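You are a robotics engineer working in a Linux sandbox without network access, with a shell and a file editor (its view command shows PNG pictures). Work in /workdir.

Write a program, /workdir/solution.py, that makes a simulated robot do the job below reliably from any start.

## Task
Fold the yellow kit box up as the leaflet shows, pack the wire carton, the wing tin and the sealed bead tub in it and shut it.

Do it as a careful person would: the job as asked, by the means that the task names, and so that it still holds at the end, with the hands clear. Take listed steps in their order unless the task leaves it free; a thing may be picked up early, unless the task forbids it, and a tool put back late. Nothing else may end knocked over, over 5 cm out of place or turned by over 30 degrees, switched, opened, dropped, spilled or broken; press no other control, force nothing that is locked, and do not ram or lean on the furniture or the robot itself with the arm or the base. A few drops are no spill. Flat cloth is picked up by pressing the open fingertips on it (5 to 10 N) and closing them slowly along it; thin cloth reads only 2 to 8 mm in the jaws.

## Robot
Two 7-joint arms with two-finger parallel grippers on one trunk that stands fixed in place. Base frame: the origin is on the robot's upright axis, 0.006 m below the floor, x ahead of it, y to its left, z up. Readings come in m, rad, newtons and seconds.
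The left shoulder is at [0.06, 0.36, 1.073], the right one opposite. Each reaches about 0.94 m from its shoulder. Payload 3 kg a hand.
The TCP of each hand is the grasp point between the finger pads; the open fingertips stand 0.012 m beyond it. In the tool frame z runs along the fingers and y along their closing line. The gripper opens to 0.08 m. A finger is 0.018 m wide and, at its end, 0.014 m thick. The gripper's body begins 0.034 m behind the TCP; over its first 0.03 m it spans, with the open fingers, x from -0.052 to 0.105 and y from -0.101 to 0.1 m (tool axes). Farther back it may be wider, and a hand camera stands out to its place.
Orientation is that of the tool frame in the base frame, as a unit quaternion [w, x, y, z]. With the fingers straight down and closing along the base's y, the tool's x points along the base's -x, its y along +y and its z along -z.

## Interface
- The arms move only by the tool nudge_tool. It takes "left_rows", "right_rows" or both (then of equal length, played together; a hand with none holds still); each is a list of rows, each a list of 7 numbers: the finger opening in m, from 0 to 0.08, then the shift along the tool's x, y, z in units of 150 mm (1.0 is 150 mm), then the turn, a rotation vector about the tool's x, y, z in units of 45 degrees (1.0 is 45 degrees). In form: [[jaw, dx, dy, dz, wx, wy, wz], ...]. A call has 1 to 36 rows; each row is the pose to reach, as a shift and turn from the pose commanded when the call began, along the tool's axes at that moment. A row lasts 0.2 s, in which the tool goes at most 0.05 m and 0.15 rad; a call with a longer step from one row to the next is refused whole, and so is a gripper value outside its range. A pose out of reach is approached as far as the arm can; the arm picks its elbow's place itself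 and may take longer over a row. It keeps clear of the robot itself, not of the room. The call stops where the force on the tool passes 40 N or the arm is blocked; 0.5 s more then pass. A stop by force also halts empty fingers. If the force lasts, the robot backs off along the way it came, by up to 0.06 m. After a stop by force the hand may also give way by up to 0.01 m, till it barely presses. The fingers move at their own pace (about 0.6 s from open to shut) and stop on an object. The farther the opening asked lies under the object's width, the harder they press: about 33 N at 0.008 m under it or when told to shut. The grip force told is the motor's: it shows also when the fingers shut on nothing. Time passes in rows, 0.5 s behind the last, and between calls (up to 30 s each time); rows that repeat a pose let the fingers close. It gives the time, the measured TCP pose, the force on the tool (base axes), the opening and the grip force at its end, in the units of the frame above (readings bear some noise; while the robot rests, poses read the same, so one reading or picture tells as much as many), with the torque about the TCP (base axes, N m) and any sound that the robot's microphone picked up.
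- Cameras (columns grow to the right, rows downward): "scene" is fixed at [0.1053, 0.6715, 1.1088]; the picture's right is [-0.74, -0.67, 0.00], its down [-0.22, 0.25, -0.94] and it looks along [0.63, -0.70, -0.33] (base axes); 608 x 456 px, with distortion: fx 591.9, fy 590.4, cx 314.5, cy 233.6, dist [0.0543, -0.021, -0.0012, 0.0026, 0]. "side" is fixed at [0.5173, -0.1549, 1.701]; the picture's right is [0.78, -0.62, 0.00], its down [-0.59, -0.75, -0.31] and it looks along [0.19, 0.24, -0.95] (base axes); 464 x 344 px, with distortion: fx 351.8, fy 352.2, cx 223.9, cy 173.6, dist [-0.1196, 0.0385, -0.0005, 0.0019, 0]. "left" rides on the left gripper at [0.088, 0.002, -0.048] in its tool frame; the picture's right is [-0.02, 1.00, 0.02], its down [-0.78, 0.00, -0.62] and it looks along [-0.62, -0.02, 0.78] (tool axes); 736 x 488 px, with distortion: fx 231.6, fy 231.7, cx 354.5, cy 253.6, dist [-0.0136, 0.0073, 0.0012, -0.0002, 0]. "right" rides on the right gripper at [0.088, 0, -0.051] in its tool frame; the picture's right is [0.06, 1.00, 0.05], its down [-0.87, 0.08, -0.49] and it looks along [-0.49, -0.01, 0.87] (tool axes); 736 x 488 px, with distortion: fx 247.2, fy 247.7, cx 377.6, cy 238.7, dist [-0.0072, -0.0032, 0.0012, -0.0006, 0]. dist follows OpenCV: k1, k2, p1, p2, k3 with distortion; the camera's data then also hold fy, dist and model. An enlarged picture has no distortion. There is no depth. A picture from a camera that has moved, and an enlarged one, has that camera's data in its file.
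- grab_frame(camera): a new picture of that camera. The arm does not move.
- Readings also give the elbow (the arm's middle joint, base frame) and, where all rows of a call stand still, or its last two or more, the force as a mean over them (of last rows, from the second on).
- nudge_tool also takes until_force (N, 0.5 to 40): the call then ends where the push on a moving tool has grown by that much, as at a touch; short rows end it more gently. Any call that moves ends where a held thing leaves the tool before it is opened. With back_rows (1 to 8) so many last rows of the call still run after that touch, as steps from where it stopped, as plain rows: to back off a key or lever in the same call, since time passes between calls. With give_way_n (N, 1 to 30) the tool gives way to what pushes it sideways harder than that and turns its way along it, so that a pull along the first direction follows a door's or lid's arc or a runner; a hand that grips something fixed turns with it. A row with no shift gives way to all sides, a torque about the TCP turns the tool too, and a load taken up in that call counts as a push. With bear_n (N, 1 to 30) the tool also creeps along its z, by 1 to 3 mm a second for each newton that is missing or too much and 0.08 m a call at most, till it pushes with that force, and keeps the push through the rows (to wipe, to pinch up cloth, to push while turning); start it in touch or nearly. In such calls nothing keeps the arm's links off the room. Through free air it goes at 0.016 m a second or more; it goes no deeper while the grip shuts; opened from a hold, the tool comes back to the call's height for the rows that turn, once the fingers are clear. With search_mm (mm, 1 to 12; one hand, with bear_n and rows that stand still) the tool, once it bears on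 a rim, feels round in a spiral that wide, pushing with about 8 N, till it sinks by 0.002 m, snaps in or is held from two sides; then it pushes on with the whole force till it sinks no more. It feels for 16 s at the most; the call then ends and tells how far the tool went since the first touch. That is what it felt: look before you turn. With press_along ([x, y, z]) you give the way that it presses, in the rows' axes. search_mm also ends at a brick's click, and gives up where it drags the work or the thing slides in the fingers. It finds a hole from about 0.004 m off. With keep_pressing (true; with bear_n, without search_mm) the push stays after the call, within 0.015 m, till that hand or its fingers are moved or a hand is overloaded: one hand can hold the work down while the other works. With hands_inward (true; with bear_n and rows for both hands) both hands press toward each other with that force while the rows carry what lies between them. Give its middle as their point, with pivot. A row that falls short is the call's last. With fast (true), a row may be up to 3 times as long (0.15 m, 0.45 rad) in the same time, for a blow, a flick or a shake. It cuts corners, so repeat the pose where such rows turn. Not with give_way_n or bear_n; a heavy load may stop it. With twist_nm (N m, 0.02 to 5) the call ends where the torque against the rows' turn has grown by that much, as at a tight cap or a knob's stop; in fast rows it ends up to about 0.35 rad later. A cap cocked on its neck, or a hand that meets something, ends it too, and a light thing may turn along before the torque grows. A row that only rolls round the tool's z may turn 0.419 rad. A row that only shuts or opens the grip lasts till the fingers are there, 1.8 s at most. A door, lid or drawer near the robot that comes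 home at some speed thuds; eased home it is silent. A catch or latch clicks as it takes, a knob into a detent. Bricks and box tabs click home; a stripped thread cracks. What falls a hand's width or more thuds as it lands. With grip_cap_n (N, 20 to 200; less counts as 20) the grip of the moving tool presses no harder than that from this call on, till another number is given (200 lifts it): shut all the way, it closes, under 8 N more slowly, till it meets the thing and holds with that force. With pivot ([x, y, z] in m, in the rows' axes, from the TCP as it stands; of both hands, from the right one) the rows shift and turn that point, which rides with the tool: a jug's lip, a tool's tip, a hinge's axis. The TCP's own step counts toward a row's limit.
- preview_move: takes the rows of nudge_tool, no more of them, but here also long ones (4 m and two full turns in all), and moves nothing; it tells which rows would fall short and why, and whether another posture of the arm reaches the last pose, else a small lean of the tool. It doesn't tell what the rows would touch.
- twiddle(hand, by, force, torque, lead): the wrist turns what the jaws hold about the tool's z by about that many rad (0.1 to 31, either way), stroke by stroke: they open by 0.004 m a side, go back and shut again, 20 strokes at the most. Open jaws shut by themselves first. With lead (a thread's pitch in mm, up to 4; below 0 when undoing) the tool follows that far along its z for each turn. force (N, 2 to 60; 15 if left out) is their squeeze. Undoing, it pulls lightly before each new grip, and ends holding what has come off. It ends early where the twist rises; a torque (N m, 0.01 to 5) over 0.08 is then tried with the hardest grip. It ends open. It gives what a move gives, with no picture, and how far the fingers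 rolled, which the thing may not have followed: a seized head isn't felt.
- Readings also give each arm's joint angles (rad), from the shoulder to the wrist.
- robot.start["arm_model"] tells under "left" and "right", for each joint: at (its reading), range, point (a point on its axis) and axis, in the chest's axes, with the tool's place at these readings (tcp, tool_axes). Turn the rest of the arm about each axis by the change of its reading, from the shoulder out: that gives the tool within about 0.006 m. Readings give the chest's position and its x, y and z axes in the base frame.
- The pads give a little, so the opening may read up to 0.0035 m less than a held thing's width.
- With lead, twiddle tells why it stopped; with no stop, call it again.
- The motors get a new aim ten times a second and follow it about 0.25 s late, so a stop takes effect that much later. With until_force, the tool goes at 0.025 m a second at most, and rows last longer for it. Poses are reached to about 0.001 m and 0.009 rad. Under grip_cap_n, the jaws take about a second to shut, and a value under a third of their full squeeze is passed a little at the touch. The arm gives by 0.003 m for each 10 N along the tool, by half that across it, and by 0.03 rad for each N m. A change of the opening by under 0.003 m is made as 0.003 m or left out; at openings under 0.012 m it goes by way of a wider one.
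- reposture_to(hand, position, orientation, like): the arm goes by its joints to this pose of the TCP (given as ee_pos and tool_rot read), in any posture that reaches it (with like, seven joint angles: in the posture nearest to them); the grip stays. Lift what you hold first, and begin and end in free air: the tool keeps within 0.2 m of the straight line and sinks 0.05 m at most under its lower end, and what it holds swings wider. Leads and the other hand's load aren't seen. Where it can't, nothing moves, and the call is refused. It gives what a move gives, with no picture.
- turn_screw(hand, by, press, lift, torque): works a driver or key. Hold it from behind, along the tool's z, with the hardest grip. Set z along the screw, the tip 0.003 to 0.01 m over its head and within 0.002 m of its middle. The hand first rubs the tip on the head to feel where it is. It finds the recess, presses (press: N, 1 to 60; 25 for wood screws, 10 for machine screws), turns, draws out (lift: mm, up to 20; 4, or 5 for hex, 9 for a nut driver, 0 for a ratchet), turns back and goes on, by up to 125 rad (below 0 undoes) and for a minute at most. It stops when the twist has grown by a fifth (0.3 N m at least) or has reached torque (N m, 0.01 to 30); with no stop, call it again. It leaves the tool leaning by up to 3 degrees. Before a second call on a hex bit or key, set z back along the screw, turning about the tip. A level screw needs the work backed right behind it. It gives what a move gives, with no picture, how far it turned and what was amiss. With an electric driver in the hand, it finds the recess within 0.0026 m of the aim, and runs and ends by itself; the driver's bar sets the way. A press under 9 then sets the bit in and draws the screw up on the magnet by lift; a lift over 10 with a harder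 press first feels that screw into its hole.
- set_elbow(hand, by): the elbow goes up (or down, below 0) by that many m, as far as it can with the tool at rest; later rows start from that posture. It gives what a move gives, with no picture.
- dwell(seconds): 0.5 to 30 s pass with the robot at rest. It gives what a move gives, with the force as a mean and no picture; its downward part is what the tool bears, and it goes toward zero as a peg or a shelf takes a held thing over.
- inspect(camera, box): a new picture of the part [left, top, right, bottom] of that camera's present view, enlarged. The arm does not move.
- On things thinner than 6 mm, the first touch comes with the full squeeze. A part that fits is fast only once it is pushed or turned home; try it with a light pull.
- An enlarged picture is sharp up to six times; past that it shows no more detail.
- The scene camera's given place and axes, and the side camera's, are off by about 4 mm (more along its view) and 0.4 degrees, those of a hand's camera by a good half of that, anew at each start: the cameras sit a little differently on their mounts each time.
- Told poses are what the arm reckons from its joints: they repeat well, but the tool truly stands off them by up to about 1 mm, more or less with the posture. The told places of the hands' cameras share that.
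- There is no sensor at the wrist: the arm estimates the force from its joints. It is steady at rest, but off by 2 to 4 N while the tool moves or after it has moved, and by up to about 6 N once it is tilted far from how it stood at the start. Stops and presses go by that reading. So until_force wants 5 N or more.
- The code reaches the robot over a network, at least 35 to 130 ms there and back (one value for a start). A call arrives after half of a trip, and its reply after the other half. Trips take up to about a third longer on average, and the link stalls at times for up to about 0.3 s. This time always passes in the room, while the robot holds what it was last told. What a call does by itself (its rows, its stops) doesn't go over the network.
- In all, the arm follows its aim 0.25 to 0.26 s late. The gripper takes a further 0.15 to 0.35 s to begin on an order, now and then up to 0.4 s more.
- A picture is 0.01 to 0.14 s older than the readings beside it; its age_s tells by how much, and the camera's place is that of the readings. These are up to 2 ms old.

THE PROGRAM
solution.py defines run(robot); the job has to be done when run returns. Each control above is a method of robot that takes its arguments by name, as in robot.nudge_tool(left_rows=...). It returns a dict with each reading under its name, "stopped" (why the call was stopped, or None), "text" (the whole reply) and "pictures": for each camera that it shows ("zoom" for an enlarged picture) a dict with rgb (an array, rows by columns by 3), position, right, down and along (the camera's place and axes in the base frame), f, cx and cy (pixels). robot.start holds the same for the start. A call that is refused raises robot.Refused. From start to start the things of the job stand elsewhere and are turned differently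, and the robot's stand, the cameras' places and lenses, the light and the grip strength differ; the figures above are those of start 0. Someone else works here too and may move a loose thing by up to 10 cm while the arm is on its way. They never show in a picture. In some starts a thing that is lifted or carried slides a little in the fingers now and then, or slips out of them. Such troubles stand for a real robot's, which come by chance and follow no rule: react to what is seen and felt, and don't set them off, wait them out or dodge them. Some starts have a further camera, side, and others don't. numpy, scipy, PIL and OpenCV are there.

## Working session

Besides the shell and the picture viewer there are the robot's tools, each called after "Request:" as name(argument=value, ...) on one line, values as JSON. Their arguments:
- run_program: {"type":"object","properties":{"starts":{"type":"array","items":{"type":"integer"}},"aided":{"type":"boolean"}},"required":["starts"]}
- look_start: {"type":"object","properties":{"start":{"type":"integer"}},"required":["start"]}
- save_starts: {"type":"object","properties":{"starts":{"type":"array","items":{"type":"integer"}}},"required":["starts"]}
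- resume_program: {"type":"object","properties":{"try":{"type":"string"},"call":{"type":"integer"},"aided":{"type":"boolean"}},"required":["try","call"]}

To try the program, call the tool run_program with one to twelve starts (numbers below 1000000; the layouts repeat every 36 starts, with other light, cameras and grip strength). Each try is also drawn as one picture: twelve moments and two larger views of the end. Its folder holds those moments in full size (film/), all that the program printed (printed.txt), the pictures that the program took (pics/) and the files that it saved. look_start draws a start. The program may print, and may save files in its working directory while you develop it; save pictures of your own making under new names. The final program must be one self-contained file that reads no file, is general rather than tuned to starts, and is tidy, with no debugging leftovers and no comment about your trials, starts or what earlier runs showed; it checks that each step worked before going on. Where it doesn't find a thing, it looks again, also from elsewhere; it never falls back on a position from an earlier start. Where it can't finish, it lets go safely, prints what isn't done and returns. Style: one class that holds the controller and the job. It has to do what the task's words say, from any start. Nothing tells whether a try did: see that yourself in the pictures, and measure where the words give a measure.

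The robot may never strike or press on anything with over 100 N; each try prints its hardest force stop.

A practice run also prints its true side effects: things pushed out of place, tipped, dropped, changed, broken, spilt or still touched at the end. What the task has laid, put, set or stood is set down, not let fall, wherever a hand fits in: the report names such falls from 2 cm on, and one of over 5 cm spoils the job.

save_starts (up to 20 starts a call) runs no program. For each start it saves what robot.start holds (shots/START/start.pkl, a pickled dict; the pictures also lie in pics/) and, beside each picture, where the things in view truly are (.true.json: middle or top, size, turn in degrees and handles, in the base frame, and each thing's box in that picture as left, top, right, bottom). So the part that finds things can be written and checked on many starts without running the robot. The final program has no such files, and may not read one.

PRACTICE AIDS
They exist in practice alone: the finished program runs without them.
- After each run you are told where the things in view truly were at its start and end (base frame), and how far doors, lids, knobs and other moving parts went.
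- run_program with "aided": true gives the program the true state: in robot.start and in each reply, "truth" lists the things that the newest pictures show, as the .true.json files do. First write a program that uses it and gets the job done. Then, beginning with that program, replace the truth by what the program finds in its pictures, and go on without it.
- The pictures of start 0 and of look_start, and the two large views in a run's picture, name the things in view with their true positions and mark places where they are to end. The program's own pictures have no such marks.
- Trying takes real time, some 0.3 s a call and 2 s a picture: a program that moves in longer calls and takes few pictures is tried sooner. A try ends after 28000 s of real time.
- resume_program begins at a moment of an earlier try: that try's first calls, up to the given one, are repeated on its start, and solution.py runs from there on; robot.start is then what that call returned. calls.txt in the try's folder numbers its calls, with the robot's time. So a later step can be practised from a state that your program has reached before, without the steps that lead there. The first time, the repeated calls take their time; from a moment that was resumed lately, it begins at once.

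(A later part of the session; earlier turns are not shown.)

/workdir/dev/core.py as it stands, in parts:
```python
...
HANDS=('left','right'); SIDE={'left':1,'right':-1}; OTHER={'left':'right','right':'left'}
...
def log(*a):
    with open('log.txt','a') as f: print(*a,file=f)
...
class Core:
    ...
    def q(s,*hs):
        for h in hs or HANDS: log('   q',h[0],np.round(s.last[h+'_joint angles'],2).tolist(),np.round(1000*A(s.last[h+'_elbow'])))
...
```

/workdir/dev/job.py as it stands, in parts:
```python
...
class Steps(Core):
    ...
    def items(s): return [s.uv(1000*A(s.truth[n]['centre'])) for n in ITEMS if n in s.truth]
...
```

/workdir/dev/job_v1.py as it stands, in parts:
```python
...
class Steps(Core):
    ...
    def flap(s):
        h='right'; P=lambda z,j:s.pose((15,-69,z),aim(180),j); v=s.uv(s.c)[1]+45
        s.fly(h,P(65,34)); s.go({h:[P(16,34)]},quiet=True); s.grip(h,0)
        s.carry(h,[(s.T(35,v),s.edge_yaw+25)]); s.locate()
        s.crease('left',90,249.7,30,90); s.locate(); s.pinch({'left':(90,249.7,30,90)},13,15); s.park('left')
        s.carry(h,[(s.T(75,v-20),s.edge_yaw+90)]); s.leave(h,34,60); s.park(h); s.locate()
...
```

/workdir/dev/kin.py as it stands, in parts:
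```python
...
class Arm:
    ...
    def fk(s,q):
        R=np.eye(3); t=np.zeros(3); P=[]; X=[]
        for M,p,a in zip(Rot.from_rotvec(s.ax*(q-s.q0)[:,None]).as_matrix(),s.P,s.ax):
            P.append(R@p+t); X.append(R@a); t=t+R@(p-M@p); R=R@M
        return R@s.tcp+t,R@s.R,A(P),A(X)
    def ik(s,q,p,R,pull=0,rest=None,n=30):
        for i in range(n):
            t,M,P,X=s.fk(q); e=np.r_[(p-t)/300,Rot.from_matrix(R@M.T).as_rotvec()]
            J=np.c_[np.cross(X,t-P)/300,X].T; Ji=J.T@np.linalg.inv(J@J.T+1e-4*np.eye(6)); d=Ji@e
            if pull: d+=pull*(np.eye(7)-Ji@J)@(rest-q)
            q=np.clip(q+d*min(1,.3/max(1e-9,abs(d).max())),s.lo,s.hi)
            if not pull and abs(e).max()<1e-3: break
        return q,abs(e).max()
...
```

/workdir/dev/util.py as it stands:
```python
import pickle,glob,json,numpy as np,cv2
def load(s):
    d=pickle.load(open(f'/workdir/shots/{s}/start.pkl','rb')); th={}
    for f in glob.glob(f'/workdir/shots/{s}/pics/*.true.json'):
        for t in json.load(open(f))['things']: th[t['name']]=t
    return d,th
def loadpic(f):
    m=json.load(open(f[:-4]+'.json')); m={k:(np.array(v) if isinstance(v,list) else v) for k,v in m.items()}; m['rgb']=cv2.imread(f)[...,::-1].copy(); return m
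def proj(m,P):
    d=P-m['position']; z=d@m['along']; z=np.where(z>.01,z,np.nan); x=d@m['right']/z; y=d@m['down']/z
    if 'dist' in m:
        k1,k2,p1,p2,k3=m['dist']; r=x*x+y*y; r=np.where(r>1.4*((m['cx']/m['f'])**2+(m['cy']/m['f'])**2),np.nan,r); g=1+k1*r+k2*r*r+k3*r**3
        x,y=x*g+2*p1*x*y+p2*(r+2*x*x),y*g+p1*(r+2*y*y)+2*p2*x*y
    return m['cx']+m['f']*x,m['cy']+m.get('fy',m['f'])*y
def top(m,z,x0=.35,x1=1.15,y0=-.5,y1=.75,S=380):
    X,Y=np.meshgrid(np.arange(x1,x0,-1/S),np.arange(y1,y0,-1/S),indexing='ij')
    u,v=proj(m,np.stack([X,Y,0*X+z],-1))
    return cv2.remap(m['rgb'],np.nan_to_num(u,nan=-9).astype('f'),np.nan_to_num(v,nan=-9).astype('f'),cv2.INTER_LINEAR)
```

```bash
cd /workdir
grep -A2 HALT runs/051_start16/log.txt; cat dev/kin.py | head -40; python3 -c "
import pickle;L=pickle.load(open('dev/lay.pkl','rb'))
import json,glob
for s in (16,3,8,0):
  th={}
  for f in glob.glob(f'shots/{s}/pics/*.true.json'):
    for t in json.load(open(f))['things']: th[t['name']]=t
  print(s,[(n,t.get('size'),t.get('foot_top_z')) for n,t in th.items() if 'kit box' not in n])
"
```

```text
HALT reach
   q l [0.42, 0.47, -0.01, 2.32, -1.09, 0.13, 1.46] [ 258.  272. 1317.]
   q r [0.57, 1.39, 0.12, 0.41, 0.08, 1.62, -0.95] [ 328. -175. 1051.]
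import numpy as np,sys
sys.path.insert(0,'/workdir/dev')
from util import load
exec(open('/workdir/dev/core.py').read().split('class Halt')[0])
class Arm:
    def __init__(s,m,chest):
        s.q0=A(m['at']); s.lo,s.hi=A(m['range']).T; s.P=1000*(A(m['point'])+chest); s.ax=A(m['axis']); s.ax/=np.linalg.norm(s.ax,axis=1)[:,None]; s.tcp=1000*(A(m['tcp'])+chest); s.R=A(m['tool_axes']).T
    def fk(s,q):
        R=np.eye(3); t=np.zeros(3); P=[]; X=[]
        for M,p,a in zip(Rot.from_rotvec(s.ax*(q-s.q0)[:,None]).as_matrix(),s.P,s.ax):
            P.append(R@p+t); X.append(R@a); t=t+R@(p-M@p); R=R@M
        return R@s.tcp+t,R@s.R,A(P),A(X)
    def ik(s,q,p,R,pull=0,rest=None,n=30):
        for i in range(n):
            t,M,P,X=s.fk(q); e=np.r_[(p-t)/300,Rot.from_matrix(R@M.T).as_rotvec()]
            J=np.c_[np.cross(X,t-P)/300,X].T; Ji=J.T@np.linalg.inv(J@J.T+1e-4*np.eye(6)); d=Ji@e
            if pull: d+=pull*(np.eye(7)-Ji@J)@(rest-q)
            q=np.clip(q+d*min(1,.3/max(1e-9,abs(d).max())),s.lo,s.hi)
            if not pull and abs(e).max()<1e-3: break
        return q,abs(e).max()
d,_=load(16); ARM={h:Arm(d['arm_model'][h],A(d['chest position'])) for h in HANDS}
if __name__=='__main__':
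    np.set_printoptions(precision=2)
    a=ARM['left']; print(a.fk(A(0.597, 0.696, -0.255, 1.874, -2.848, -0.574, 1.536))[::2])
    for c,yaw in(((555,118),-11),((520,330),-10),((630,330),-10),((520,120),10),((520,-70),30)):
      for sw in(0,.7,1.2):
        G=lambda u:(A(*c,745)+Rz(yaw)@A(-76.5-35*cos(u),40,35*sin(u)),Rz(yaw)@Ry(u-90)@aim(90))
        q,e=a.ik(A(-sw*.8,.2,sw,2.,0,.8,-1.),*G(122),n=100); out=[]
        for u in range(122,13,-6):
            q,e=a.ik(q,*G(u)); out.append((*q,e))
        o=A(out); print(c,yaw,sw,o[0,:7],o[-1,:7],'min j6 %.2f err %.3f'%(o[:,5].min(),o[:,7].max()),'elb',a.fk(q)[2][3].round(),'wr',a.fk(q)[2][5].round())
16 [('wire carton', [0.046, 0.046, 0.018], [0.746, 0.763]), ('wing tin', [0.056, 0.038, 0.016], [0.746, 0.761]), ('sealed bead tub', [0.042, 0.042, 0.021], [0.746, 0.766]), ('round punch', [0.021, 0.021, 0.047], [0.75, 0.797]), ('guide plate', [0.206, 0.044, 0.015], [0.746, 0.76]), ('punch stand', [0.041, 0.258, 0.015], [0.746, 0.761]), ('cutter die', [0.216, 0.056, 0.05], [0.746, 0.796])]
3 [('wire carton', [0.046, 0.046, 0.018], [0.744, 0.762]), ('wing tin', [0.055, 0.038, 0.017], [0.744, 0.761]), ('sealed bead tub', [0.043, 0.043, 0.019], [0.744, 0.763]), ('round punch', [0.012, 0.012, 0.052], [0.749, 0.801]), ('punch stand', [0.046, 0.286, 0.017], [0.744, 0.76])]
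8 [('wire carton', [0.049, 0.049, 0.019], [0.745, 0.764]), ('wing tin', [0.054, 0.037, 0.018], [0.745, 0.763]), ('sealed bead tub', [0.044, 0.044, 0.019], [0.745, 0.764]), ('round punch', [0.02, 0.02, 0.053], [0.751, 0.803])]
0 [('wire carton', [0.048, 0.048, 0.019], [0.746, 0.765]), ('wing tin', [0.053, 0.037, 0.018], [0.746, 0.763]), ('sealed bead tub', [0.042, 0.042, 0.019], [0.746, 0.765]), ('round punch', [0.024, 0.024, 0.047], [0.75, 0.798]), ('guide plate', [0.203, 0.043, 0.015], [0.746, 0.761])]
```

```bash
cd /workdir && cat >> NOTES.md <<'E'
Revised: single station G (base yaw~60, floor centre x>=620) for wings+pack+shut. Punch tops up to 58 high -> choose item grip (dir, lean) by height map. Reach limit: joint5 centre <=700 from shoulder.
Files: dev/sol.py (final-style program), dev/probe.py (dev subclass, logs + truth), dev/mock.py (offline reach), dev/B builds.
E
cat > dev/sol.py <<'E'
"""Folds the yellow kit box, packs three things in it and shuts it.

Lengths are in mm and angles in degrees. The box frame has its origin under the middle of the floor
panel, x toward the right side wall and y toward the lid. The bench frame has u behind the bench's
front edge and v along it, to the left. Flat panels are gripped where they overhang that edge.
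"""
from collections import namedtuple
from itertools import product

import cv2
import numpy as np
from numpy.linalg import norm
from scipy.optimize import least_squares
from scipy.spatial.transform import Rotation

Pose = namedtuple('Pose', 'p R jaw')
View = namedtuple('View', 'eye corner red yellow light seen')

LEFT, RIGHT = HANDS = 'left', 'right'
OTHER = {LEFT: RIGHT, RIGHT: LEFT}
SIGN = {LEFT: -1, RIGHT: 1}
CARTON, TIN, TUB = THINGS = 'wire carton', 'wing tin', 'bead tub'
CARD, WALL, THING_HEIGHT, CLUTTER_HEIGHT = 3, 48, 18, 60
BALANCE_Y = 51
REACH = 700
UP = np.array([0., 0., 1.])
TCP, TIP = (0, 0, 0), (0, 0, 12)
HAND_HULL = np.array([(x, k * y, z) for k in np.linspace(-1, 1, 15) for x, y, z in (
    (0, 101, -34), (20, 101, -34), (-20, 101, -34), (31, 101, -60), (-31, 101, -60),
    (-52, 18, -34), (-52, 18, -64), (75, 22, -40), (105, 22, -40), (105, 22, -64))])


def symmetric(*points):
    return [(r, k * t) for r, t in points for k in (1, -1)]


def blank_panels():
    """Each panel's parent, direction from it, distance of its crease, and outline (outward, along the crease)."""
    panels = {
        'floor': (None, 0, 0, symmetric((-76.5, 71.7), (76.5, 71.7))),
        'front': ('floor', -90, 71.7, symmetric((0, 78), (46.3, 78))),
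        'top': ('front', 0, 46.3, symmetric((0, 76), (5.5, 76))),
        'inner': ('top', 0, 5.5, symmetric((0, 74), (44.3, 71), (46, 59))),
        'back': ('floor', 90, 71.7, symmetric((0, 76.5), (45, 76.5))),
        'lid': ('back', 0, 45, symmetric((0, 72.7), (133, 72.7))),
        'flap': ('lid', 0, 133, symmetric((0, 67), (36.6, 55.5)))}
    wing = (0, 6.3), (8, 7.8), (16, 13.3), (29, 31.3), (37.3, 46.3), (37.3, 111.8), (0, 125.8)
    for side, g in SIGN.items():
        panels[side] = ('floor', 90 - 90 * g, 76.5, symmetric((0, 68.7), (45, 68.7)))
        panels[f'{side} wing'] = ('lid', -90 * g, 72, [(r, g * t) for r, t in wing])
        for end, f, length in (('back', 1, 51.8), ('front', -1, 59.5)):
            ear = (0, 3.5), (length, 3.5), (length, 33.3), (length - 20, 43.3), (0, 43.3)
            panels[f'{side} {end} ear'] = (side, 90 * g * f, 68.5, [(r, -g * f * t) for r, t in ear])
    return panels


PANELS = blank_panels()
SLABS = {name: np.array([(r, t, n) for r, t in panel[3] for n in (-CARD / 2, CARD / 2)])
         for name, panel in PANELS.items()}


def vec(*values):
    return np.array(values, float)


def sin(a):
    return np.sin(np.radians(a))


def cos(a):
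    return np.cos(np.radians(a))


def bearing(v):
    return np.degrees(np.arctan2(v[1], v[0]))


def wrap(a, middle=0, period=360):
    return (a - middle + period / 2) % period - period / 2 + middle


def rx(a):
    return vec((1, 0, 0), (0, cos(a), -sin(a)), (0, sin(a), cos(a)))


def ry(a):
    return vec((cos(a), 0, sin(a)), (0, 1, 0), (-sin(a), 0, cos(a)))


def rz(a):
    return vec((cos(a), -sin(a), 0), (sin(a), cos(a), 0), (0, 0, 1))


def aim(camera, lean=0, toward=0):
    """Fingers down with the camera at a bearing, then the wrist leant toward another bearing."""
    return rz(toward) @ ry(lean) @ rz(camera - toward) @ np.diag([1., -1., -1.])


def sweep(start, end, step=7):
    return np.linspace(start, end, int(abs(end - start) / step) + 2)


def frame(panel, box):
    """Origin and axes of a panel in the base frame: x outward, y along its crease, z out of its inner face."""
    parent, direction, distance, _ = PANELS[panel]
    if parent is None:
        return vec(box['x'], box['y'], box['z'] + CARD / 2), rz(box['yaw'])
    p, R = frame(parent, box)
    R = R @ rz(direction)
    return p + distance * R[:, 0], R @ ry(-box[panel])


def plan_view(picture, middle, half):
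    """The picture laid on the level plane through middle at 1 mm a pixel: columns along x, rows along y."""
    corner = middle - vec(half, half, 0)
    x, y = np.meshgrid(*[np.arange(2 * half, dtype='f')] * 2)
    ray = np.dstack([x, y, 0 * x]) + (corner - picture['eye']).astype('f')
    x, y, depth = (ray @ np.float32(picture[axis]) for axis in ('right', 'down', 'along'))
    x, y = x / np.maximum(depth, 1), y / np.maximum(depth, 1)
    rows, columns = picture['rgb'].shape[:2]
    f, cx, cy = picture['f'], picture['cx'], picture['cy']
    k1, k2, p1, p2, k3 = picture.get('dist', [0] * 5)
    r = np.minimum(x * x + y * y, (rows ** 2 + columns ** 2) / (2 * f) ** 2)
    gain = 1 + r * (k1 + r * (k2 + r * k3))
    column = cx + f * (x * gain + 2 * p1 * x * y + p2 * (r + 2 * x * x))
    row = cy + picture.get('fy', f) * (y * gain + p1 * (r + 2 * y * y) + 2 * p2 * x * y)
    seen = (depth > 20) & (column > 0) & (column < columns - 1) & (row > 0) & (row < rows - 1)
    rgb = cv2.GaussianBlur(np.float32(picture['rgb']), (0, 0), .6)
    red, green, blue = np.log(cv2.remap(rgb, np.float32(column), np.float32(row), cv2.INTER_LINEAR).T + 6)
    return View(picture['eye'], corner, (red - green).T, (green - blue).T, green.T, seen)


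def project(view, points):
    ray = points - view.eye
    return (view.eye + ray * (view.corner[2] - view.eye[2]) / ray[:, 2:] - view.corner)[:, :2]


def silhouette(view, box):
    mask = np.zeros(view.seen.shape, np.uint8)
    for panel, slab in SLABS.items():
        p, R = frame(panel, box)
        outline = np.int32(np.round(16 * project(view, p + slab @ R.T)))
        cv2.fillConvexPoly(mask, cv2.convexHull(outline), 1, shift=4)
    return mask


def bench_colour(view):
    """The bench top is the commonest greenish colour in view."""
    greenish = view.seen & (view.red < np.percentile(view.red[view.seen], 30))
    return np.median(view.red[greenish]), np.median(view.yellow[greenish])


def bare_bench(view):
    red, yellow = bench_colour(view)
    blur = lambda image: cv2.GaussianBlur(image, (0, 0), 1.5)
    return view.seen & (abs(blur(view.red) - red) < .13) & (abs(blur(view.yellow) - yellow) < .2)


def card_evidence(view):
    """1 where the view shows yellow card, -1 where it shows something else, 0 where it shows nothing."""
    yellow = view.yellow - bench_colour(view)[1]
    card = np.percentile(yellow[view.seen], 96)
    return np.float32(np.clip((yellow - np.clip(.55 * card, .3, .7)) / .15, -1, 1) * view.seen)


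def thing_mask(view, thing):
    red, yellow = (cv2.GaussianBlur(image, (0, 0), 1) - bench
                   for image, bench in zip((view.red, view.yellow), bench_colour(view)))
    return view.seen & {CARTON: (red > .62) & (yellow < .35),
                        TIN: (red < -.16) & (yellow < .1),
                        TUB: (yellow > .3) & (red < .62)}[thing]


class Setback(Exception):
    """A step did not go as planned."""


class BoxPacker:
    def __init__(self, robot):
        self.robot = robot
        self.reading = robot.start
        self.pose = {hand: Pose(*self.measured(hand), 80) for hand in HANDS}
        self.mount = {hand: np.zeros(3) for hand in HANDS}
        self.box = dict.fromkeys([*PANELS, 'x', 'y', 'z', 'yaw'], 0.)
        self.edge = self.edge_yaw = 0.
        self.things, self.packed = {}, {}
        self.clicked = False

    # Frames

    def at(self, x, y, z=0):
        return vec(self.box['x'], self.box['y'], self.box['z']) + rz(self.box['yaw']) @ vec(x, y, z)

    def bench(self, u, v, z=0):
        return rz(self.edge_yaw) @ vec(self.edge + u, v, self.box['z'] + z)

    def on_bench(self, p):
        return (p - self.bench(0, 0)) @ rz(self.edge_yaw)[:, :2]

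    def box_pose(self, point, R, jaw=0, tool=TIP):
        """The pose that puts a point of the tool at a point of the box frame."""
        R = rz(self.box['yaw']) @ R
        return Pose(self.at(*point) - R @ tool, R, jaw)

    def panel_pose(self, panel, angle, point, camera, slant=0, jaw=0, **bends):
        """The pose that has a panel, folded to an angle, between the fingers."""
        p, R = frame(panel, {**self.box, **bends, panel: angle})
        return Pose(p + R @ point, R @ ry(90) @ aim(camera, slant, camera), jaw)

    # Arms

    def call(self, control, **arguments):
        try:
            reply = getattr(self.robot, control)(**arguments)
        except self.robot.Refused as refusal:
            raise Setback(f'{control} was refused: {refusal}')
        if 'left_ee_pos' in reply:
            self.reading = reply
        self.clicked |= 'click' in reply['text']
        return reply

    def measured(self, hand):
        w, x, y, z = self.reading[f'{hand}_tool_rot']
        return 1000 * vec(*self.reading[f'{hand}_ee_pos']), Rotation.from_quat([x, y, z, w]).as_matrix()

    def opening(self, hand):
        return 1000 * self.reading[f'{hand}_opening']

    def arm(self, hand):
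        model = self.robot.start['arm_model'][hand]
        return model, 1000 * (vec(*model['point'], model['tcp']) + self.robot.start['chest position'])

    def overreach(self, hand, pose):
        wrist = (pose.p - 207 * pose.R[:, 2] - self.arm(hand)[1][0]) @ pose.R
        return np.hypot(norm(wrist[:2]) - 88, wrist[2]) - REACH

    def eased(self, hand, pose):
        """The pose leant about its fingertips toward the shoulder as far as the reach demands."""
        tip = pose.p + pose.R @ TIP
        toward = rz(bearing(self.arm(hand)[1][0] - tip))
        for lean in range(40):
            R = toward @ ry(lean) @ toward.T @ pose.R
            leant = Pose(tip - R @ TIP, R, pose.jaw)
            if self.overreach(hand, leant) < 0:
                break
        return leant

    def posture(self, hand, pose):
        """Joint angles for a pose, with the elbow upright."""
        model, points = self.arm(hand)

        def miss(q):
            p, R = points[-1], vec(*model['tool_axes']).T
            turns = Rotation.from_rotvec(vec(*model['axis']) * (q - model['at'])[:, None]).as_matrix()
            for turn, centre in zip(turns[::-1], points[-2::-1]):
                p, R = centre + turn @ (p - centre), turn @ R
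            return np.r_[(p - pose.p) / 300, Rotation.from_matrix(pose.R @ R.T).as_rotvec(), .02 * q[2]]

        g, heading = SIGN[hand], bearing(pose.p - 207 * pose.R[:, 2] - points[0])
        roll, pitch, twist = Rotation.from_matrix(ry(-149) @ rz(-heading) @ pose.R).as_euler('ZYZ', degrees=True)
        guess = np.radians([g * heading, 17, 0, 132, g * roll, pitch, wrap(g * twist, -45)])
        low, high = vec(*model['range']).T
        return least_squares(miss, np.clip(guess, low + .1, high - .1), bounds=(low + .05, high - .05)).x

    def go(self, hand, *path, **options):
        return self.go_together({hand: path}, **options)

    def go_together(self, paths, step=30, **options):
        """Runs hands through equally many poses, step mm a row at most. Tells whether a touch or a loss ended it."""
        rows = {hand: [self.pose[hand]] for hand in paths}
        for goals in zip(*paths.values()):
            legs = [(row, row[-1], goal, Rotation.from_matrix(row[-1].R.T @ goal.R).as_rotvec())
                    for row, goal in zip(rows.values(), goals)]
            count = 1 + int(max(max(norm(b.p - a.p) / step, norm(turn) / .14) for _, a, b, turn in legs))
            for row, a, b, turn in legs:
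                row += [Pose(a.p + k * (b.p - a.p), a.R @ Rotation.from_rotvec(k * turn).as_matrix(), b.jaw)
                        for k in np.arange(1, count + 1) / count]
        if any(self.in_bench(pose) > self.in_bench(row[0]) + 1 for row in rows.values() for pose in row):
            raise Setback('the hand would hit the bench')
        for first in range(1, max(map(len, rows.values())), 36):
            for hand, row in rows.items():
                p, R, _ = self.pose[hand]
                options[f'{hand}_rows'] = [np.r_[
                    goal.jaw / 1000, (goal.p - p) @ R / 150,
                    Rotation.from_matrix(R.T @ goal.R).as_rotvec(degrees=True) / 45].tolist()
                    for goal in row[first:first + 36]]
                self.pose[hand] = row[first:first + 36][-1]
            reply = self.call('nudge_tool', **options)
            stop = reply['stopped'] or ('out of reach' if 'out of reach' in reply['text'] else '')
            if stop:
                for hand in rows:
                    self.pose[hand] = Pose(*self.measured(hand), self.pose[hand].jaw)
                if 'held thing' in stop or 'until_force' in options and reply['stopped'] and 'limit' not in stop:
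                    return True
                raise Setback(stop)
        return False

    def in_bench(self, pose):
        """How deep the hand's body would lie in the bench top."""
        hull = pose.p + HAND_HULL @ pose.R.T
        return max(0, np.minimum(self.box['z'] + 2 - hull[:, 2], self.on_bench(hull)[:, 0] + 4).max())

    def move(self, hand, pose, height=150):
        """Rises, swings over to a pose and comes straight down on it."""
        raised = lambda low: Pose(vec(*low.p[:2], max(low.p[2], self.box['z'] + height)), low.R, pose.jaw)
        self.go(hand, raised(self.pose[hand]), step=45)
        above = raised(pose)
        x, y, z, w = Rotation.from_matrix(pose.R).as_quat().tolist()
        reply = self.call('reposture_to', hand=hand, position=(above.p / 1000).tolist(), orientation=[w, x, y, z],
                          like=self.posture(hand, above).tolist())
        if reply['stopped']:
            self.pose[hand] = Pose(*self.measured(hand), pose.jaw)
            raise Setback(reply['stopped'])
        self.pose[hand] = above
        if above.p[2] > pose.p[2]:
            self.go(hand, pose, step=35)

    def shifted(self, hand, up=0, back=0):
        p, R, jaw = self.pose[hand]
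        return Pose(p + up * UP - back * R[:, 2], R, jaw)

    def park(self, hand):
        spot = vec(500, self.box['y'] / 2 - 330 * SIGN[hand], self.box['z'] + 250)
        if norm(spot - self.pose[hand].p) > 70:
            self.move(hand, Pose(spot, aim(180 + 60 * SIGN[hand]), self.pose[hand].jaw), 200)

    def wait(self, seconds):
        self.call('dwell', seconds=seconds)

    def jaws(self, hand, jaw, **options):
        self.go(hand, self.pose[hand]._replace(jaw=jaw), **options)

    def check_grip(self, hand, least=1.5, most=6):
        if not least < self.opening(hand) < most:
            raise Setback(f'the {hand} hand has no proper grip')

    def grip(self, hand, *approach, height=150):
        self.move(hand, approach[0], height)
        self.go(hand, *approach[1:], step=15)
        self.jaws(hand, 0)
        self.check_grip(hand)

    def release(self, hand, jaw=30, back=45):
        self.jaws(hand, jaw)
        self.go(hand, self.shifted(hand, back=back))

    def let_go(self):
        for hand in HANDS:
            try:
                if self.pose[hand].p[2] < self.box['z'] + 190:
                    self.release(hand, min(80, self.opening(hand) + 36), 55)
                self.park(hand)
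            except Setback:
                pass

    # Seeing

    def picture(self, hand):
        picture = self.call('grab_frame', camera=hand)['pictures'][hand]
        return {**picture, 'eye': 1000 * vec(*picture['position']) + self.pose[hand].R @ self.mount[hand]}

    def picture_over(self, hand, point, camera):
        self.park(OTHER[hand])
        self.move(hand, self.eased(hand, Pose(point, aim(camera), self.pose[hand].jaw)), 200)
        self.jaws(hand, 80)
        return self.picture(hand)

    def search(self, views, box, turns):
        """The best rough place and turn of the box in these views, and its score."""
        shrink = lambda image: cv2.resize(np.float32(image), None, fx=.25, fy=.25, interpolation=cv2.INTER_AREA)
        evidence = [np.pad(shrink(card_evidence(view)), 70) for view in views]
        found = []
        for turn in turns:
            trial = {**box, 'yaw': box['yaw'] + turn}
            shapes = [shrink(silhouette(view, trial)) for view in views]
            match = sum(cv2.matchTemplate(seen, 2 * shape - cv2.dilate(shape, np.ones((7, 7))), cv2.TM_CCORR)
                        for seen, shape in zip(evidence, shapes))
            _, score, _, (column, row) = cv2.minMaxLoc(match)
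            found.append((score, {**trial, 'x': box['x'] + 4 * (column - 70), 'y': box['y'] + 4 * (row - 70)}))
        return max(found, key=lambda entry: entry[0])

    def fit(self, views, box, free=()):
        """Refines the box's place, turn and the free values until its silhouettes cover the yellow best."""
        evidence = [cv2.GaussianBlur(card_evidence(view), (0, 0), 1) for view in views]
        score = lambda trial: sum(seen[silhouette(view, trial).view(bool)].sum() for view, seen in zip(views, evidence))
        for panel in [name for name in free if name in PANELS]:
            box = max(({**box, panel: angle} for angle in (box[panel], *range(0, 101, 20))), key=score)
        steps = {'x': 1, 'y': 1, 'yaw': .4, **{name: 3 if name in PANELS else 2 for name in free}}
        best = score(box)
        for scale in (4, 2, 1, .5):
            before = None
            while box is not before:
                before = box
                for (name, step), sign in product(steps.items(), (1, -1)):
                    trial = {**box, name: box[name] + sign * step * scale}
                    value = score(trial)
                    if value > best:
                        best, box = value, trial
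        return box

    def look(self, *free, calibrate=False):
        """Finds the box, and the angles of the named panels, from two opposite views."""
        middle = self.at(0, 40)
        camera = np.clip(wrap(self.box['yaw'], 25, 180), -15, 65)
        views, axes = [], []
        for turn in (0, 180):
            point = middle + (280 if self.box['back'] > 20 else 210) * UP
            views.append(plan_view(self.picture_over(LEFT, point, camera + turn), middle, 400))
            axes.append(self.pose[LEFT].R)
        self.box = self.fit(views, self.search(views, self.box, range(-36, 37, 4))[1], free)
        if calibrate:
            fits = [self.fit([view], self.box, 'z') for view in views]
            places = vec(*([box[axis] for axis in 'xyz'] for box in fits))
            self.box['x'], self.box['y'] = places.mean(0)[:2]
            self.mount[LEFT] += np.mean([(self.at(0, 0) - place) @ R for place, R in zip(places, axes)], 0)
        return views

    def find_edge(self, views):
        """Fits the bench's front edge, in the view from farthest behind it, where its face is hidden."""
        view = max(views, key=lambda view: view.eye[0])
        bare = cv2.morphologyEx(np.uint8(bare_bench(view)), cv2.MORPH_OPEN, np.ones((5, 5)))
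        points = vec(*((column, row) for row, column in enumerate(bare.argmax(1))
                       if column > 8 and view.seen[row, column - 8])).reshape(-1, 2) + view.corner[:2]
        points = points[points[:, 0] < self.box['x'] - 40]
        lines = product(np.arange(-20, 20, .5), np.arange(self.box['x'] - 350, self.box['x'], 2))
        near = max((abs(points @ (cos(a), sin(a)) - distance) < 3 for a, distance in lines), key=np.sum)
        if near.sum() < 80:
            raise Setback("the bench's edge is not to be seen")
        slope, x = np.polyfit(points[near, 1], points[near, 0], 1)
        self.edge_yaw = bearing((1, -slope))
        self.edge = x * cos(self.edge_yaw)

    def spot_things(self, picture, middle, half):
        """The middle, turn and size of each of the three things that the picture shows."""
        views = [plan_view(picture, vec(*middle[:2], self.box['z'] + z), half) for z in (1, THING_HEIGHT)]
        found = {}
        for thing, size in ((CARTON, (46, 46)), (TIN, (53, 36)), (TUB, (33, 33))):
            mask = thing_mask(views[1], thing) & (thing == TUB or thing_mask(views[0], thing))
            mask = cv2.morphologyEx(np.uint8(mask), cv2.MORPH_CLOSE, np.ones((7, 7)))
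            mask = cv2.morphologyEx(mask, cv2.MORPH_OPEN, np.ones((3, 3)))
            least = 11
            for contour in cv2.findContours(mask, cv2.RETR_LIST, cv2.CHAIN_APPROX_NONE)[0]:
                centre, sides, turn = cv2.minAreaRect(contour)
                place = views[0].corner + (*centre, -1)
                misfit = abs(vec(max(sides), min(sides)) - size).max()
                if misfit < least and -5 < self.on_bench(place)[0] < 400:
                    least, found[thing] = misfit, (place, turn, vec(*sides) + 10 * (thing == TUB))
        return found

    def find_things(self, wanted, middle):
        """Looks round from above until all the wanted things are seen."""
        missing = set(wanted)
        for du, dv in ((0, 0), (60, -120), (-40, 120), (0, 300), (0, 500)):
            point = middle + rz(self.edge_yaw) @ (du, dv, 250)
            hand, camera = (RIGHT, 270) if point[1] < 120 else (LEFT, 90)
            found = self.spot_things(self.picture_over(hand, point, camera), point, 300)
            self.things.update({thing: found[thing] for thing in missing & set(found)})
            missing -= set(found)
            if not missing:
                return
        raise Setback(f'not found: {", ".join(sorted(missing))}')

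    def survey(self):
        pictures = [{**picture, 'eye': 1000 * vec(*picture['position'])}
                    for picture in self.robot.start['pictures'].values()]
        lowest = min(pose.p[2] for pose in self.pose.values())
        guesses = []
        for z in lowest - np.arange(150, 400, 20):
            views = [plan_view(picture, vec(650, 50, z), 520) for picture in pictures]
            guesses.append(self.search(views, {**self.box, 'x': 650, 'y': 50, 'z': z}, range(0, 360, 8)))
        self.box = max(guesses, key=lambda entry: entry[0])[1]
        self.look('z')
        touch = lambda z: self.eased(LEFT, Pose(self.at(0, 0, z + 12), aim(130), 0))
        self.move(LEFT, touch(35))
        if not self.go(LEFT, touch(-20), step=3, until_force=6):
            raise Setback('the bench was not felt')
        p, R = self.measured(LEFT)
        self.box['z'] = (p + R @ TIP)[2] - CARD
        self.find_edge(self.look(calibrate=True))
        self.find_things(THINGS, self.bench(150, self.on_bench(self.at(0, BALANCE_Y))[1] - 290))

    # Moving the box

    def lane(self):
        """The place along the bench for the box: near the robot's middle but clear of the things."""
        clear = [self.on_bench(place)[1] + norm(size) / 2 + 124 for place, _, size in self.things.values()]
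        return max(*clear, self.on_bench(vec(550, 20, 0))[1])

    def drag_to_edge(self):
        """Drags the flat blank under the fingertips until its near side overhangs the bench."""
        places = [self.on_bench(place) for place, _, _ in self.things.values()]
        goal = self.bench(39, max(v + np.sqrt(max(0, 280 ** 2 - (u - 39) ** 2)) for u, v in places))
        least = min(bearing(goal - vec(170, 360, 0)) + 35, 32)
        yaw = np.clip(wrap(self.box['yaw'], 0, 180), least, 35)
        offsets, gyration = vec(-61, 132), 190
        response = vec(np.full(2, gyration ** 2), -offsets) / (gyration ** 2 + offsets ** 2)
        for _ in range(12):
            shift, turn = goal - self.at(0, BALANCE_Y), wrap(yaw - self.box['yaw'], 0, 180)
            if norm(shift) < 10 and abs(turn) < 6:
                return
            across = rz(self.box['yaw'])[:, 0]
            strokes = np.linalg.solve(response, [shift @ across, np.radians(turn)])
            k = np.argmax(abs(strokes))
            wasteful = strokes[k] * (shift @ across) < abs(strokes[k]) * min(abs(strokes[k]), 80) / 2
            if strokes.prod() < 0 and abs(strokes).min() > 12 and wasteful:
                k = 1 - k
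            stroke = (shift + (strokes[k] - shift @ across) * across) / .9
            stroke *= min(1, 90 / norm(stroke))
            start = self.at(0, BALANCE_Y + offsets[k], 12) - .3 * stroke
            press = lambda part, z: self.eased(LEFT, Pose(start + part * stroke + z * UP, aim(130), 0))
            self.move(LEFT, press(0, 14))
            self.go(LEFT, *(press(0, z) for z in (8, 5, 2.5, .5, .5)), press(1, .5), press(1, .5), press(1, 20), step=15)
            self.look()
        raise Setback('the blank does not follow the fingers')

    def hold(self, hand, side, y=0, camera=90):
        """Grips a raised side wall. Gives the function that tells the hand's pose for an angle of that wall."""
        g = SIGN[side]
        pose = lambda angle, r=30, jaw=0: self.panel_pose(side, angle, (r, g * y, 0), g * camera, jaw=jaw)
        self.grip(hand, pose(self.box[side], 70, 34), pose(self.box[side], jaw=34), height=200)
        return pose

    def bring(self, u, yaw):
        """Slides the box by a raised side wall to its lane, with the floor's middle at u, turned by yaw to the edge."""
        goal, yaw = self.bench(u, self.lane()), yaw + self.edge_yaw
        for _ in range(4):
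            start, turn = self.box['yaw'], wrap(yaw - self.box['yaw'])
            if norm(goal - self.at(0, 0)) < 12 and abs(turn) < 6:
                return
            side = max(HANDS, key=lambda wall: (self.box[wall] > 45, SIGN[wall] * sin(start + turn / 2 - 15)))
            self.hold(LEFT, side, 0 if self.clicked else 35, 90 if wrap(start, 90) < 190 or abs(turn) < 30
                      or side == LEFT else -90)
            p, R, _ = self.pose[LEFT]
            p, R = (p - self.at(0, 0)) @ rz(start), rz(-start) @ R
            first, last = self.at(0, BALANCE_Y), goal + rz(yaw) @ (0, BALANCE_Y, 0)
            pivot = first if self.box[OTHER[side]] < 45 else last
            stops = [(first + k * (pivot - first), start + k * turn, 2) for k in np.linspace(0, 1, int(abs(turn) / 5) + 2)]
            path = []
            for balance, heading, lift in stops + [(last, yaw, 2), (last, yaw, 0)]:
                x, y, _ = balance - rz(heading) @ (0, BALANCE_Y, 0)
                self.box.update(x=x, y=y, yaw=heading)
                path.append(self.box_pose(p + lift * UP, R, tool=TCP))
            self.go(LEFT, *path, step=15)
            self.box['yaw'] = bearing((self.pose[LEFT].R @ R.T)[:, 0])
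            self.release(LEFT)
            self.look(side)
        raise Setback('the box does not come into place')

    # Folding

    def crease(self, hand, pose, start, top, end, seconds):
        """Folds a gripped panel, holds it while the crease sets and eases it back to where it will rest."""
        self.go(hand, *map(pose, sweep(start, top)))
        self.check_grip(hand)
        self.wait(seconds)
        self.go(hand, *map(pose, sweep(top, end)))

    def raise_side(self, side):
        g, angle = SIGN[side], self.box[side]
        if self.box[OTHER[side]] < 45:
            if angle < 25:
                self.drag_to_edge()
            hand, angle, t, camera, slant = LEFT, max(angle, 15), 42 * g, -90, 0
        else:
            self.bring(-15, -90)
            hand, angle, t, camera, slant = side, max(angle, 5), -50 * g, -90 * g, 22
        pose = lambda a, out=0, n=0, jaw=0: self.panel_pose(
            side, a, (35 + out, t - g * out * sin(slant), n), camera, slant, jaw)
        self.grip(hand, pose(angle, 34, -4 if slant else -8, 38), pose(angle, jaw=38))
        self.crease(hand, pose, angle, 120, 75, 15)
        self.release(hand)
        self.box[side] = 70

    def fold_ears(self, side):
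        g, holder = SIGN[side], OTHER[side]
        self.bring(-15, -90)
        self.park(side)
        held = self.hold(holder, holder)
        if side == RIGHT and self.box[side] < 76:
            self.go(holder, held(88))
            self.steepen(side)
        self.go(holder, held(70))
        for f in (1, -1):
            push = lambda inward, out, z=16: self.eased(side, self.box_pose(
                (g * (77.5 - inward), f * (68.5 + out), z), ry(10 * g) @ rx(-18 * f) @ aim(90 - 90 * g)))
            self.move(side, push(-22, 50, 65), 110)
            self.go(side, push(-22, 50), push(12, 48), push(26, 32), push(34, 15), push(38, 0), step=12)
            self.go(side, push(32, -13), push(22 - 3 * f, -22), step=8)
            self.wait(10)
            self.go(side, push(38, 0), push(38, 32), push(38, 32, 62), push(-22, 32, 65))
            self.check_grip(holder)
        self.park(side)
        self.release(holder)
        self.box.update({f'{side} back ear': 94, f'{side} front ear': 88})

    def steepen(self, side):
        """Pushes a side wall far over, so that it rests nearly upright."""
        g = SIGN[side]
        push = lambda a, r=37: self.box_pose(
            vec(g, 1, 1) * (vec(76.5, 45, 1.5) + ry(-a) @ (r, 0, -1.5)), ry(33 * g) @ aim(90 - 90 * g), tool=(-9, 0, 12))
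        self.move(side, push(42, 48))
        self.go(side, *map(push, (55, 70, 85, 100, 112, 124, 131, 137), (42, 39, 36, 34, 34, 35, 36, 37)), step=9)
        self.wait(15)
        self.go(side, *map(push, (120, 100, 80, 60)))
        self.box[side] = 80

    def raise_front(self):
        self.bring(-15, -90)
        self.go(LEFT, self.hold(LEFT, LEFT, 45)(87))
        pose = lambda a, r=76, t=60, jaw=0: self.panel_pose('front', a, (r, t, 0), -90, -80, jaw)
        angle = max(0, self.box['front'])
        self.grip(RIGHT, pose(angle, 88, 105, 30), pose(angle, jaw=30))
        self.crease(RIGHT, pose, angle, 99, 58, 8)
        self.release(RIGHT)
        self.park(RIGHT)
        self.release(LEFT)
        self.box['front'] = 51

    def roll_front(self):
        """Rolls the inner wall over the front ears, pinches it upright and presses its tabs into their slots."""
        self.bring(50, -40)
        self.go(LEFT, self.hold(LEFT, LEFT, 45)(87))
        finger = lambda y, z, lean=25, jaw=36: self.box_pose(
            (42 + lean / 3, y - 14 - jaw / 2, z), ry(lean) @ aim(180), jaw)
        self.move(RIGHT, finger(-140, 76))
        self.go(RIGHT, finger(-110, 82), finger(-85, 87), finger(-69, 88), step=12)
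        self.go(RIGHT, *(finger(-69 + 33 * sin(a), 56 + 33 * cos(a)) for a in range(20, 91, 10)), finger(-27, 54), step=8)
        self.go(RIGHT, finger(-27, 42), step=5)
        self.release(LEFT)
        self.park(LEFT)
        self.go(RIGHT, finger(-27, 35, 0), finger(-26, 20, 0), step=5)
        for y, z, jaw in ((-33, 18, 27), (-42, 16, 18), (-55, 16, 0)):
            self.go(RIGHT, finger(y, z, 0, jaw), step=5)
        self.wait(1)
        self.check_grip(RIGHT, 7, 12)
        self.release(RIGHT, 40, 60)
        self.box.update(front=90, top=82, inner=98, left=89, right=89)

    def lock_front(self):
        self.bring(50, -40)
        press = lambda z: self.box_pose((0, -68, z), aim(180))
        self.park(LEFT)
        self.move(RIGHT, press(62))
        self.go(RIGHT, press(41), press(41), step=2)
        self.go(RIGHT, press(70))

    def raise_back(self):
        """Lifts the back wall by the lid's flap, then folds the flap. The flap keeps its spring: it holds the lid shut."""
        self.bring(-27, 25)
        self.park(LEFT)
        wall = lambda z: self.box_pose((-77, -36, z), aim(-90, 20, -90), 30)
        self.grip(RIGHT, wall(65), wall(22))
        pose = lambda back, a=0, r=28, n=0, jaw=0: self.panel_pose('flap', a, (r, -3, n), 90, 0, jaw, back=back, lid=0)
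        back = self.box['back']
        self.grip(LEFT, pose(back, 4, 65, -4, 30), pose(back, 4, 28, -2, 30))
        self.crease(LEFT, pose, back + 2, 94, 25, 10)
        self.go(LEFT, *(pose(25, a) for a in sweep(0, 96)), *(pose(25 + 27 * k, 96 - 46 * k) for k in sweep(0, 1, .15)))
        self.check_grip(LEFT)
        self.release(LEFT, 50)
        self.release(RIGHT)
        self.box.update(back=43, flap=48)

    def fold_wings(self):
        """Folds each wing nearly flat on the lid, so that it rests just past square and finds its way into the box."""
        self.bring_for_lid()

        def pose(hand, a, r=28, jaw=0, n=0):
            return self.panel_pose(f'{OTHER[hand]} wing', a, (r, -78 * SIGN[hand], n), -90 * SIGN[hand], 0, jaw,
                                   back=56, lid=0)

        def both(r, jaw, n=0, step=12):
            while self.go_together({hand: [pose(hand, 0, r, jaw, n)] for hand in HANDS}, step):
                pass

        for hand in HANDS:
            self.move(hand, pose(hand, 0, 75, 76, -12), 230)
        both(28, 76, -12)
        both(28, 0)
        for hand in HANDS:
            self.check_grip(hand)
        for hand in HANDS:
            self.crease(hand, lambda a: pose(hand, a), 0, 102, 58, 4)
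            self.jaws(hand, 30)
            self.go(hand, *(pose(hand, a, 65, 30) for a in sweep(58, 0, 15)), pose(hand, 0, 40, 30, 8))
            self.go(hand, pose(hand, 0, 0, 30, 8), pose(hand, 0, -4, 30, 11), pose(hand, 0, -16, 30, 11), step=6)
            for r, jaw, n in ((-16, 22, 8), (-20, 15, 5), (-29, 15, 6)):
                while self.go(hand, pose(hand, 0, r, jaw, n), step=4):
                    pass
        self.wait(15)
        both(-17, 15, 6, 4)
        both(-17, 28, 11)
        both(-17, 70, 12)
        both(50, 70, 12)
        self.box.update({'left wing': 97, 'right wing': 97})

    def bring_for_lid(self):
        self.bring(max(70, 615 - self.bench(0, self.lane())[0]), 60 - self.edge_yaw)

    # Packing

    def slot(self, width, length):
        """Where the next thing goes in the box and the camera's bearing there. Its width lies between the fingers."""
        if len(self.packed) < 2:
            return 45 - width / 2, (length / 2 + 3) * (1 if self.packed else -1) + 2, 270
        return length / 2 - 61, -4, 180

    def choose_grip(self, thing, picture):
        """The least leant grip that is in reach, here and in the box, and keeps the hand off all that stands near."""
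        place, turn, size = self.things[thing]
        view = plan_view(picture, place, 150)
        heights = CLUTTER_HEIGHT * cv2.morphologyEx(np.uint8(view.seen & ~bare_bench(view)), cv2.MORPH_OPEN, np.ones((7, 7)))
        heights[cv2.dilate(silhouette(view, self.box), np.ones((17, 17))) > 0] = WALL
        for other in sorted(self.things.keys() - self.packed.keys(), key=thing.__eq__):
            middle, angle, sides = self.things[other]
            corners = vec(*product((-.5, .5), (-.5, .5), (0, 1))) * (*sides + 12, THING_HEIGHT + 4)
            outline = cv2.convexHull(np.int32(project(view, middle + corners @ rz(angle).T)))
            cv2.fillConvexPoly(heights, outline, 0 if other == thing else THING_HEIGHT + 4)
        options = []
        for hand, k, lean, toward in product(HANDS, range(12), range(0, 30, 4), range(0, 360, 30)):
            camera = turn + 30 * k
            if (k % 3 and thing != TUB or abs(lean * sin(toward)) > 8.5 or toward and not lean
                    or abs(wrap(camera - 180 - 60 * SIGN[hand])) > 140):
                continue
            length, width = np.roll(size, k // 3)
            R = aim(camera, lean, camera + toward)
            pose = Pose(place + (10 + lean / 8) * UP - R @ (0, 0, 7), R, min(80, width + 16))
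            x, y, heading = self.slot(width, length)
            far = max(self.overreach(hand, pose), self.overreach(hand, self.box_pose((x, y, 8), aim(heading))))
            fingers = [(side, end * (pose.jaw / 2 + thick), z) for side in (-9, 9) for end in (-1, 1)
                       for thick, z in ((0, 7), (14, 7), (26, -23))]
            hull = pose.p + np.r_[HAND_HULL, fingers] @ R.T - view.corner
            depth = heights[np.int32(hull[:, 1]), np.int32(hull[:, 0])] + 1 - hull[:, 2]
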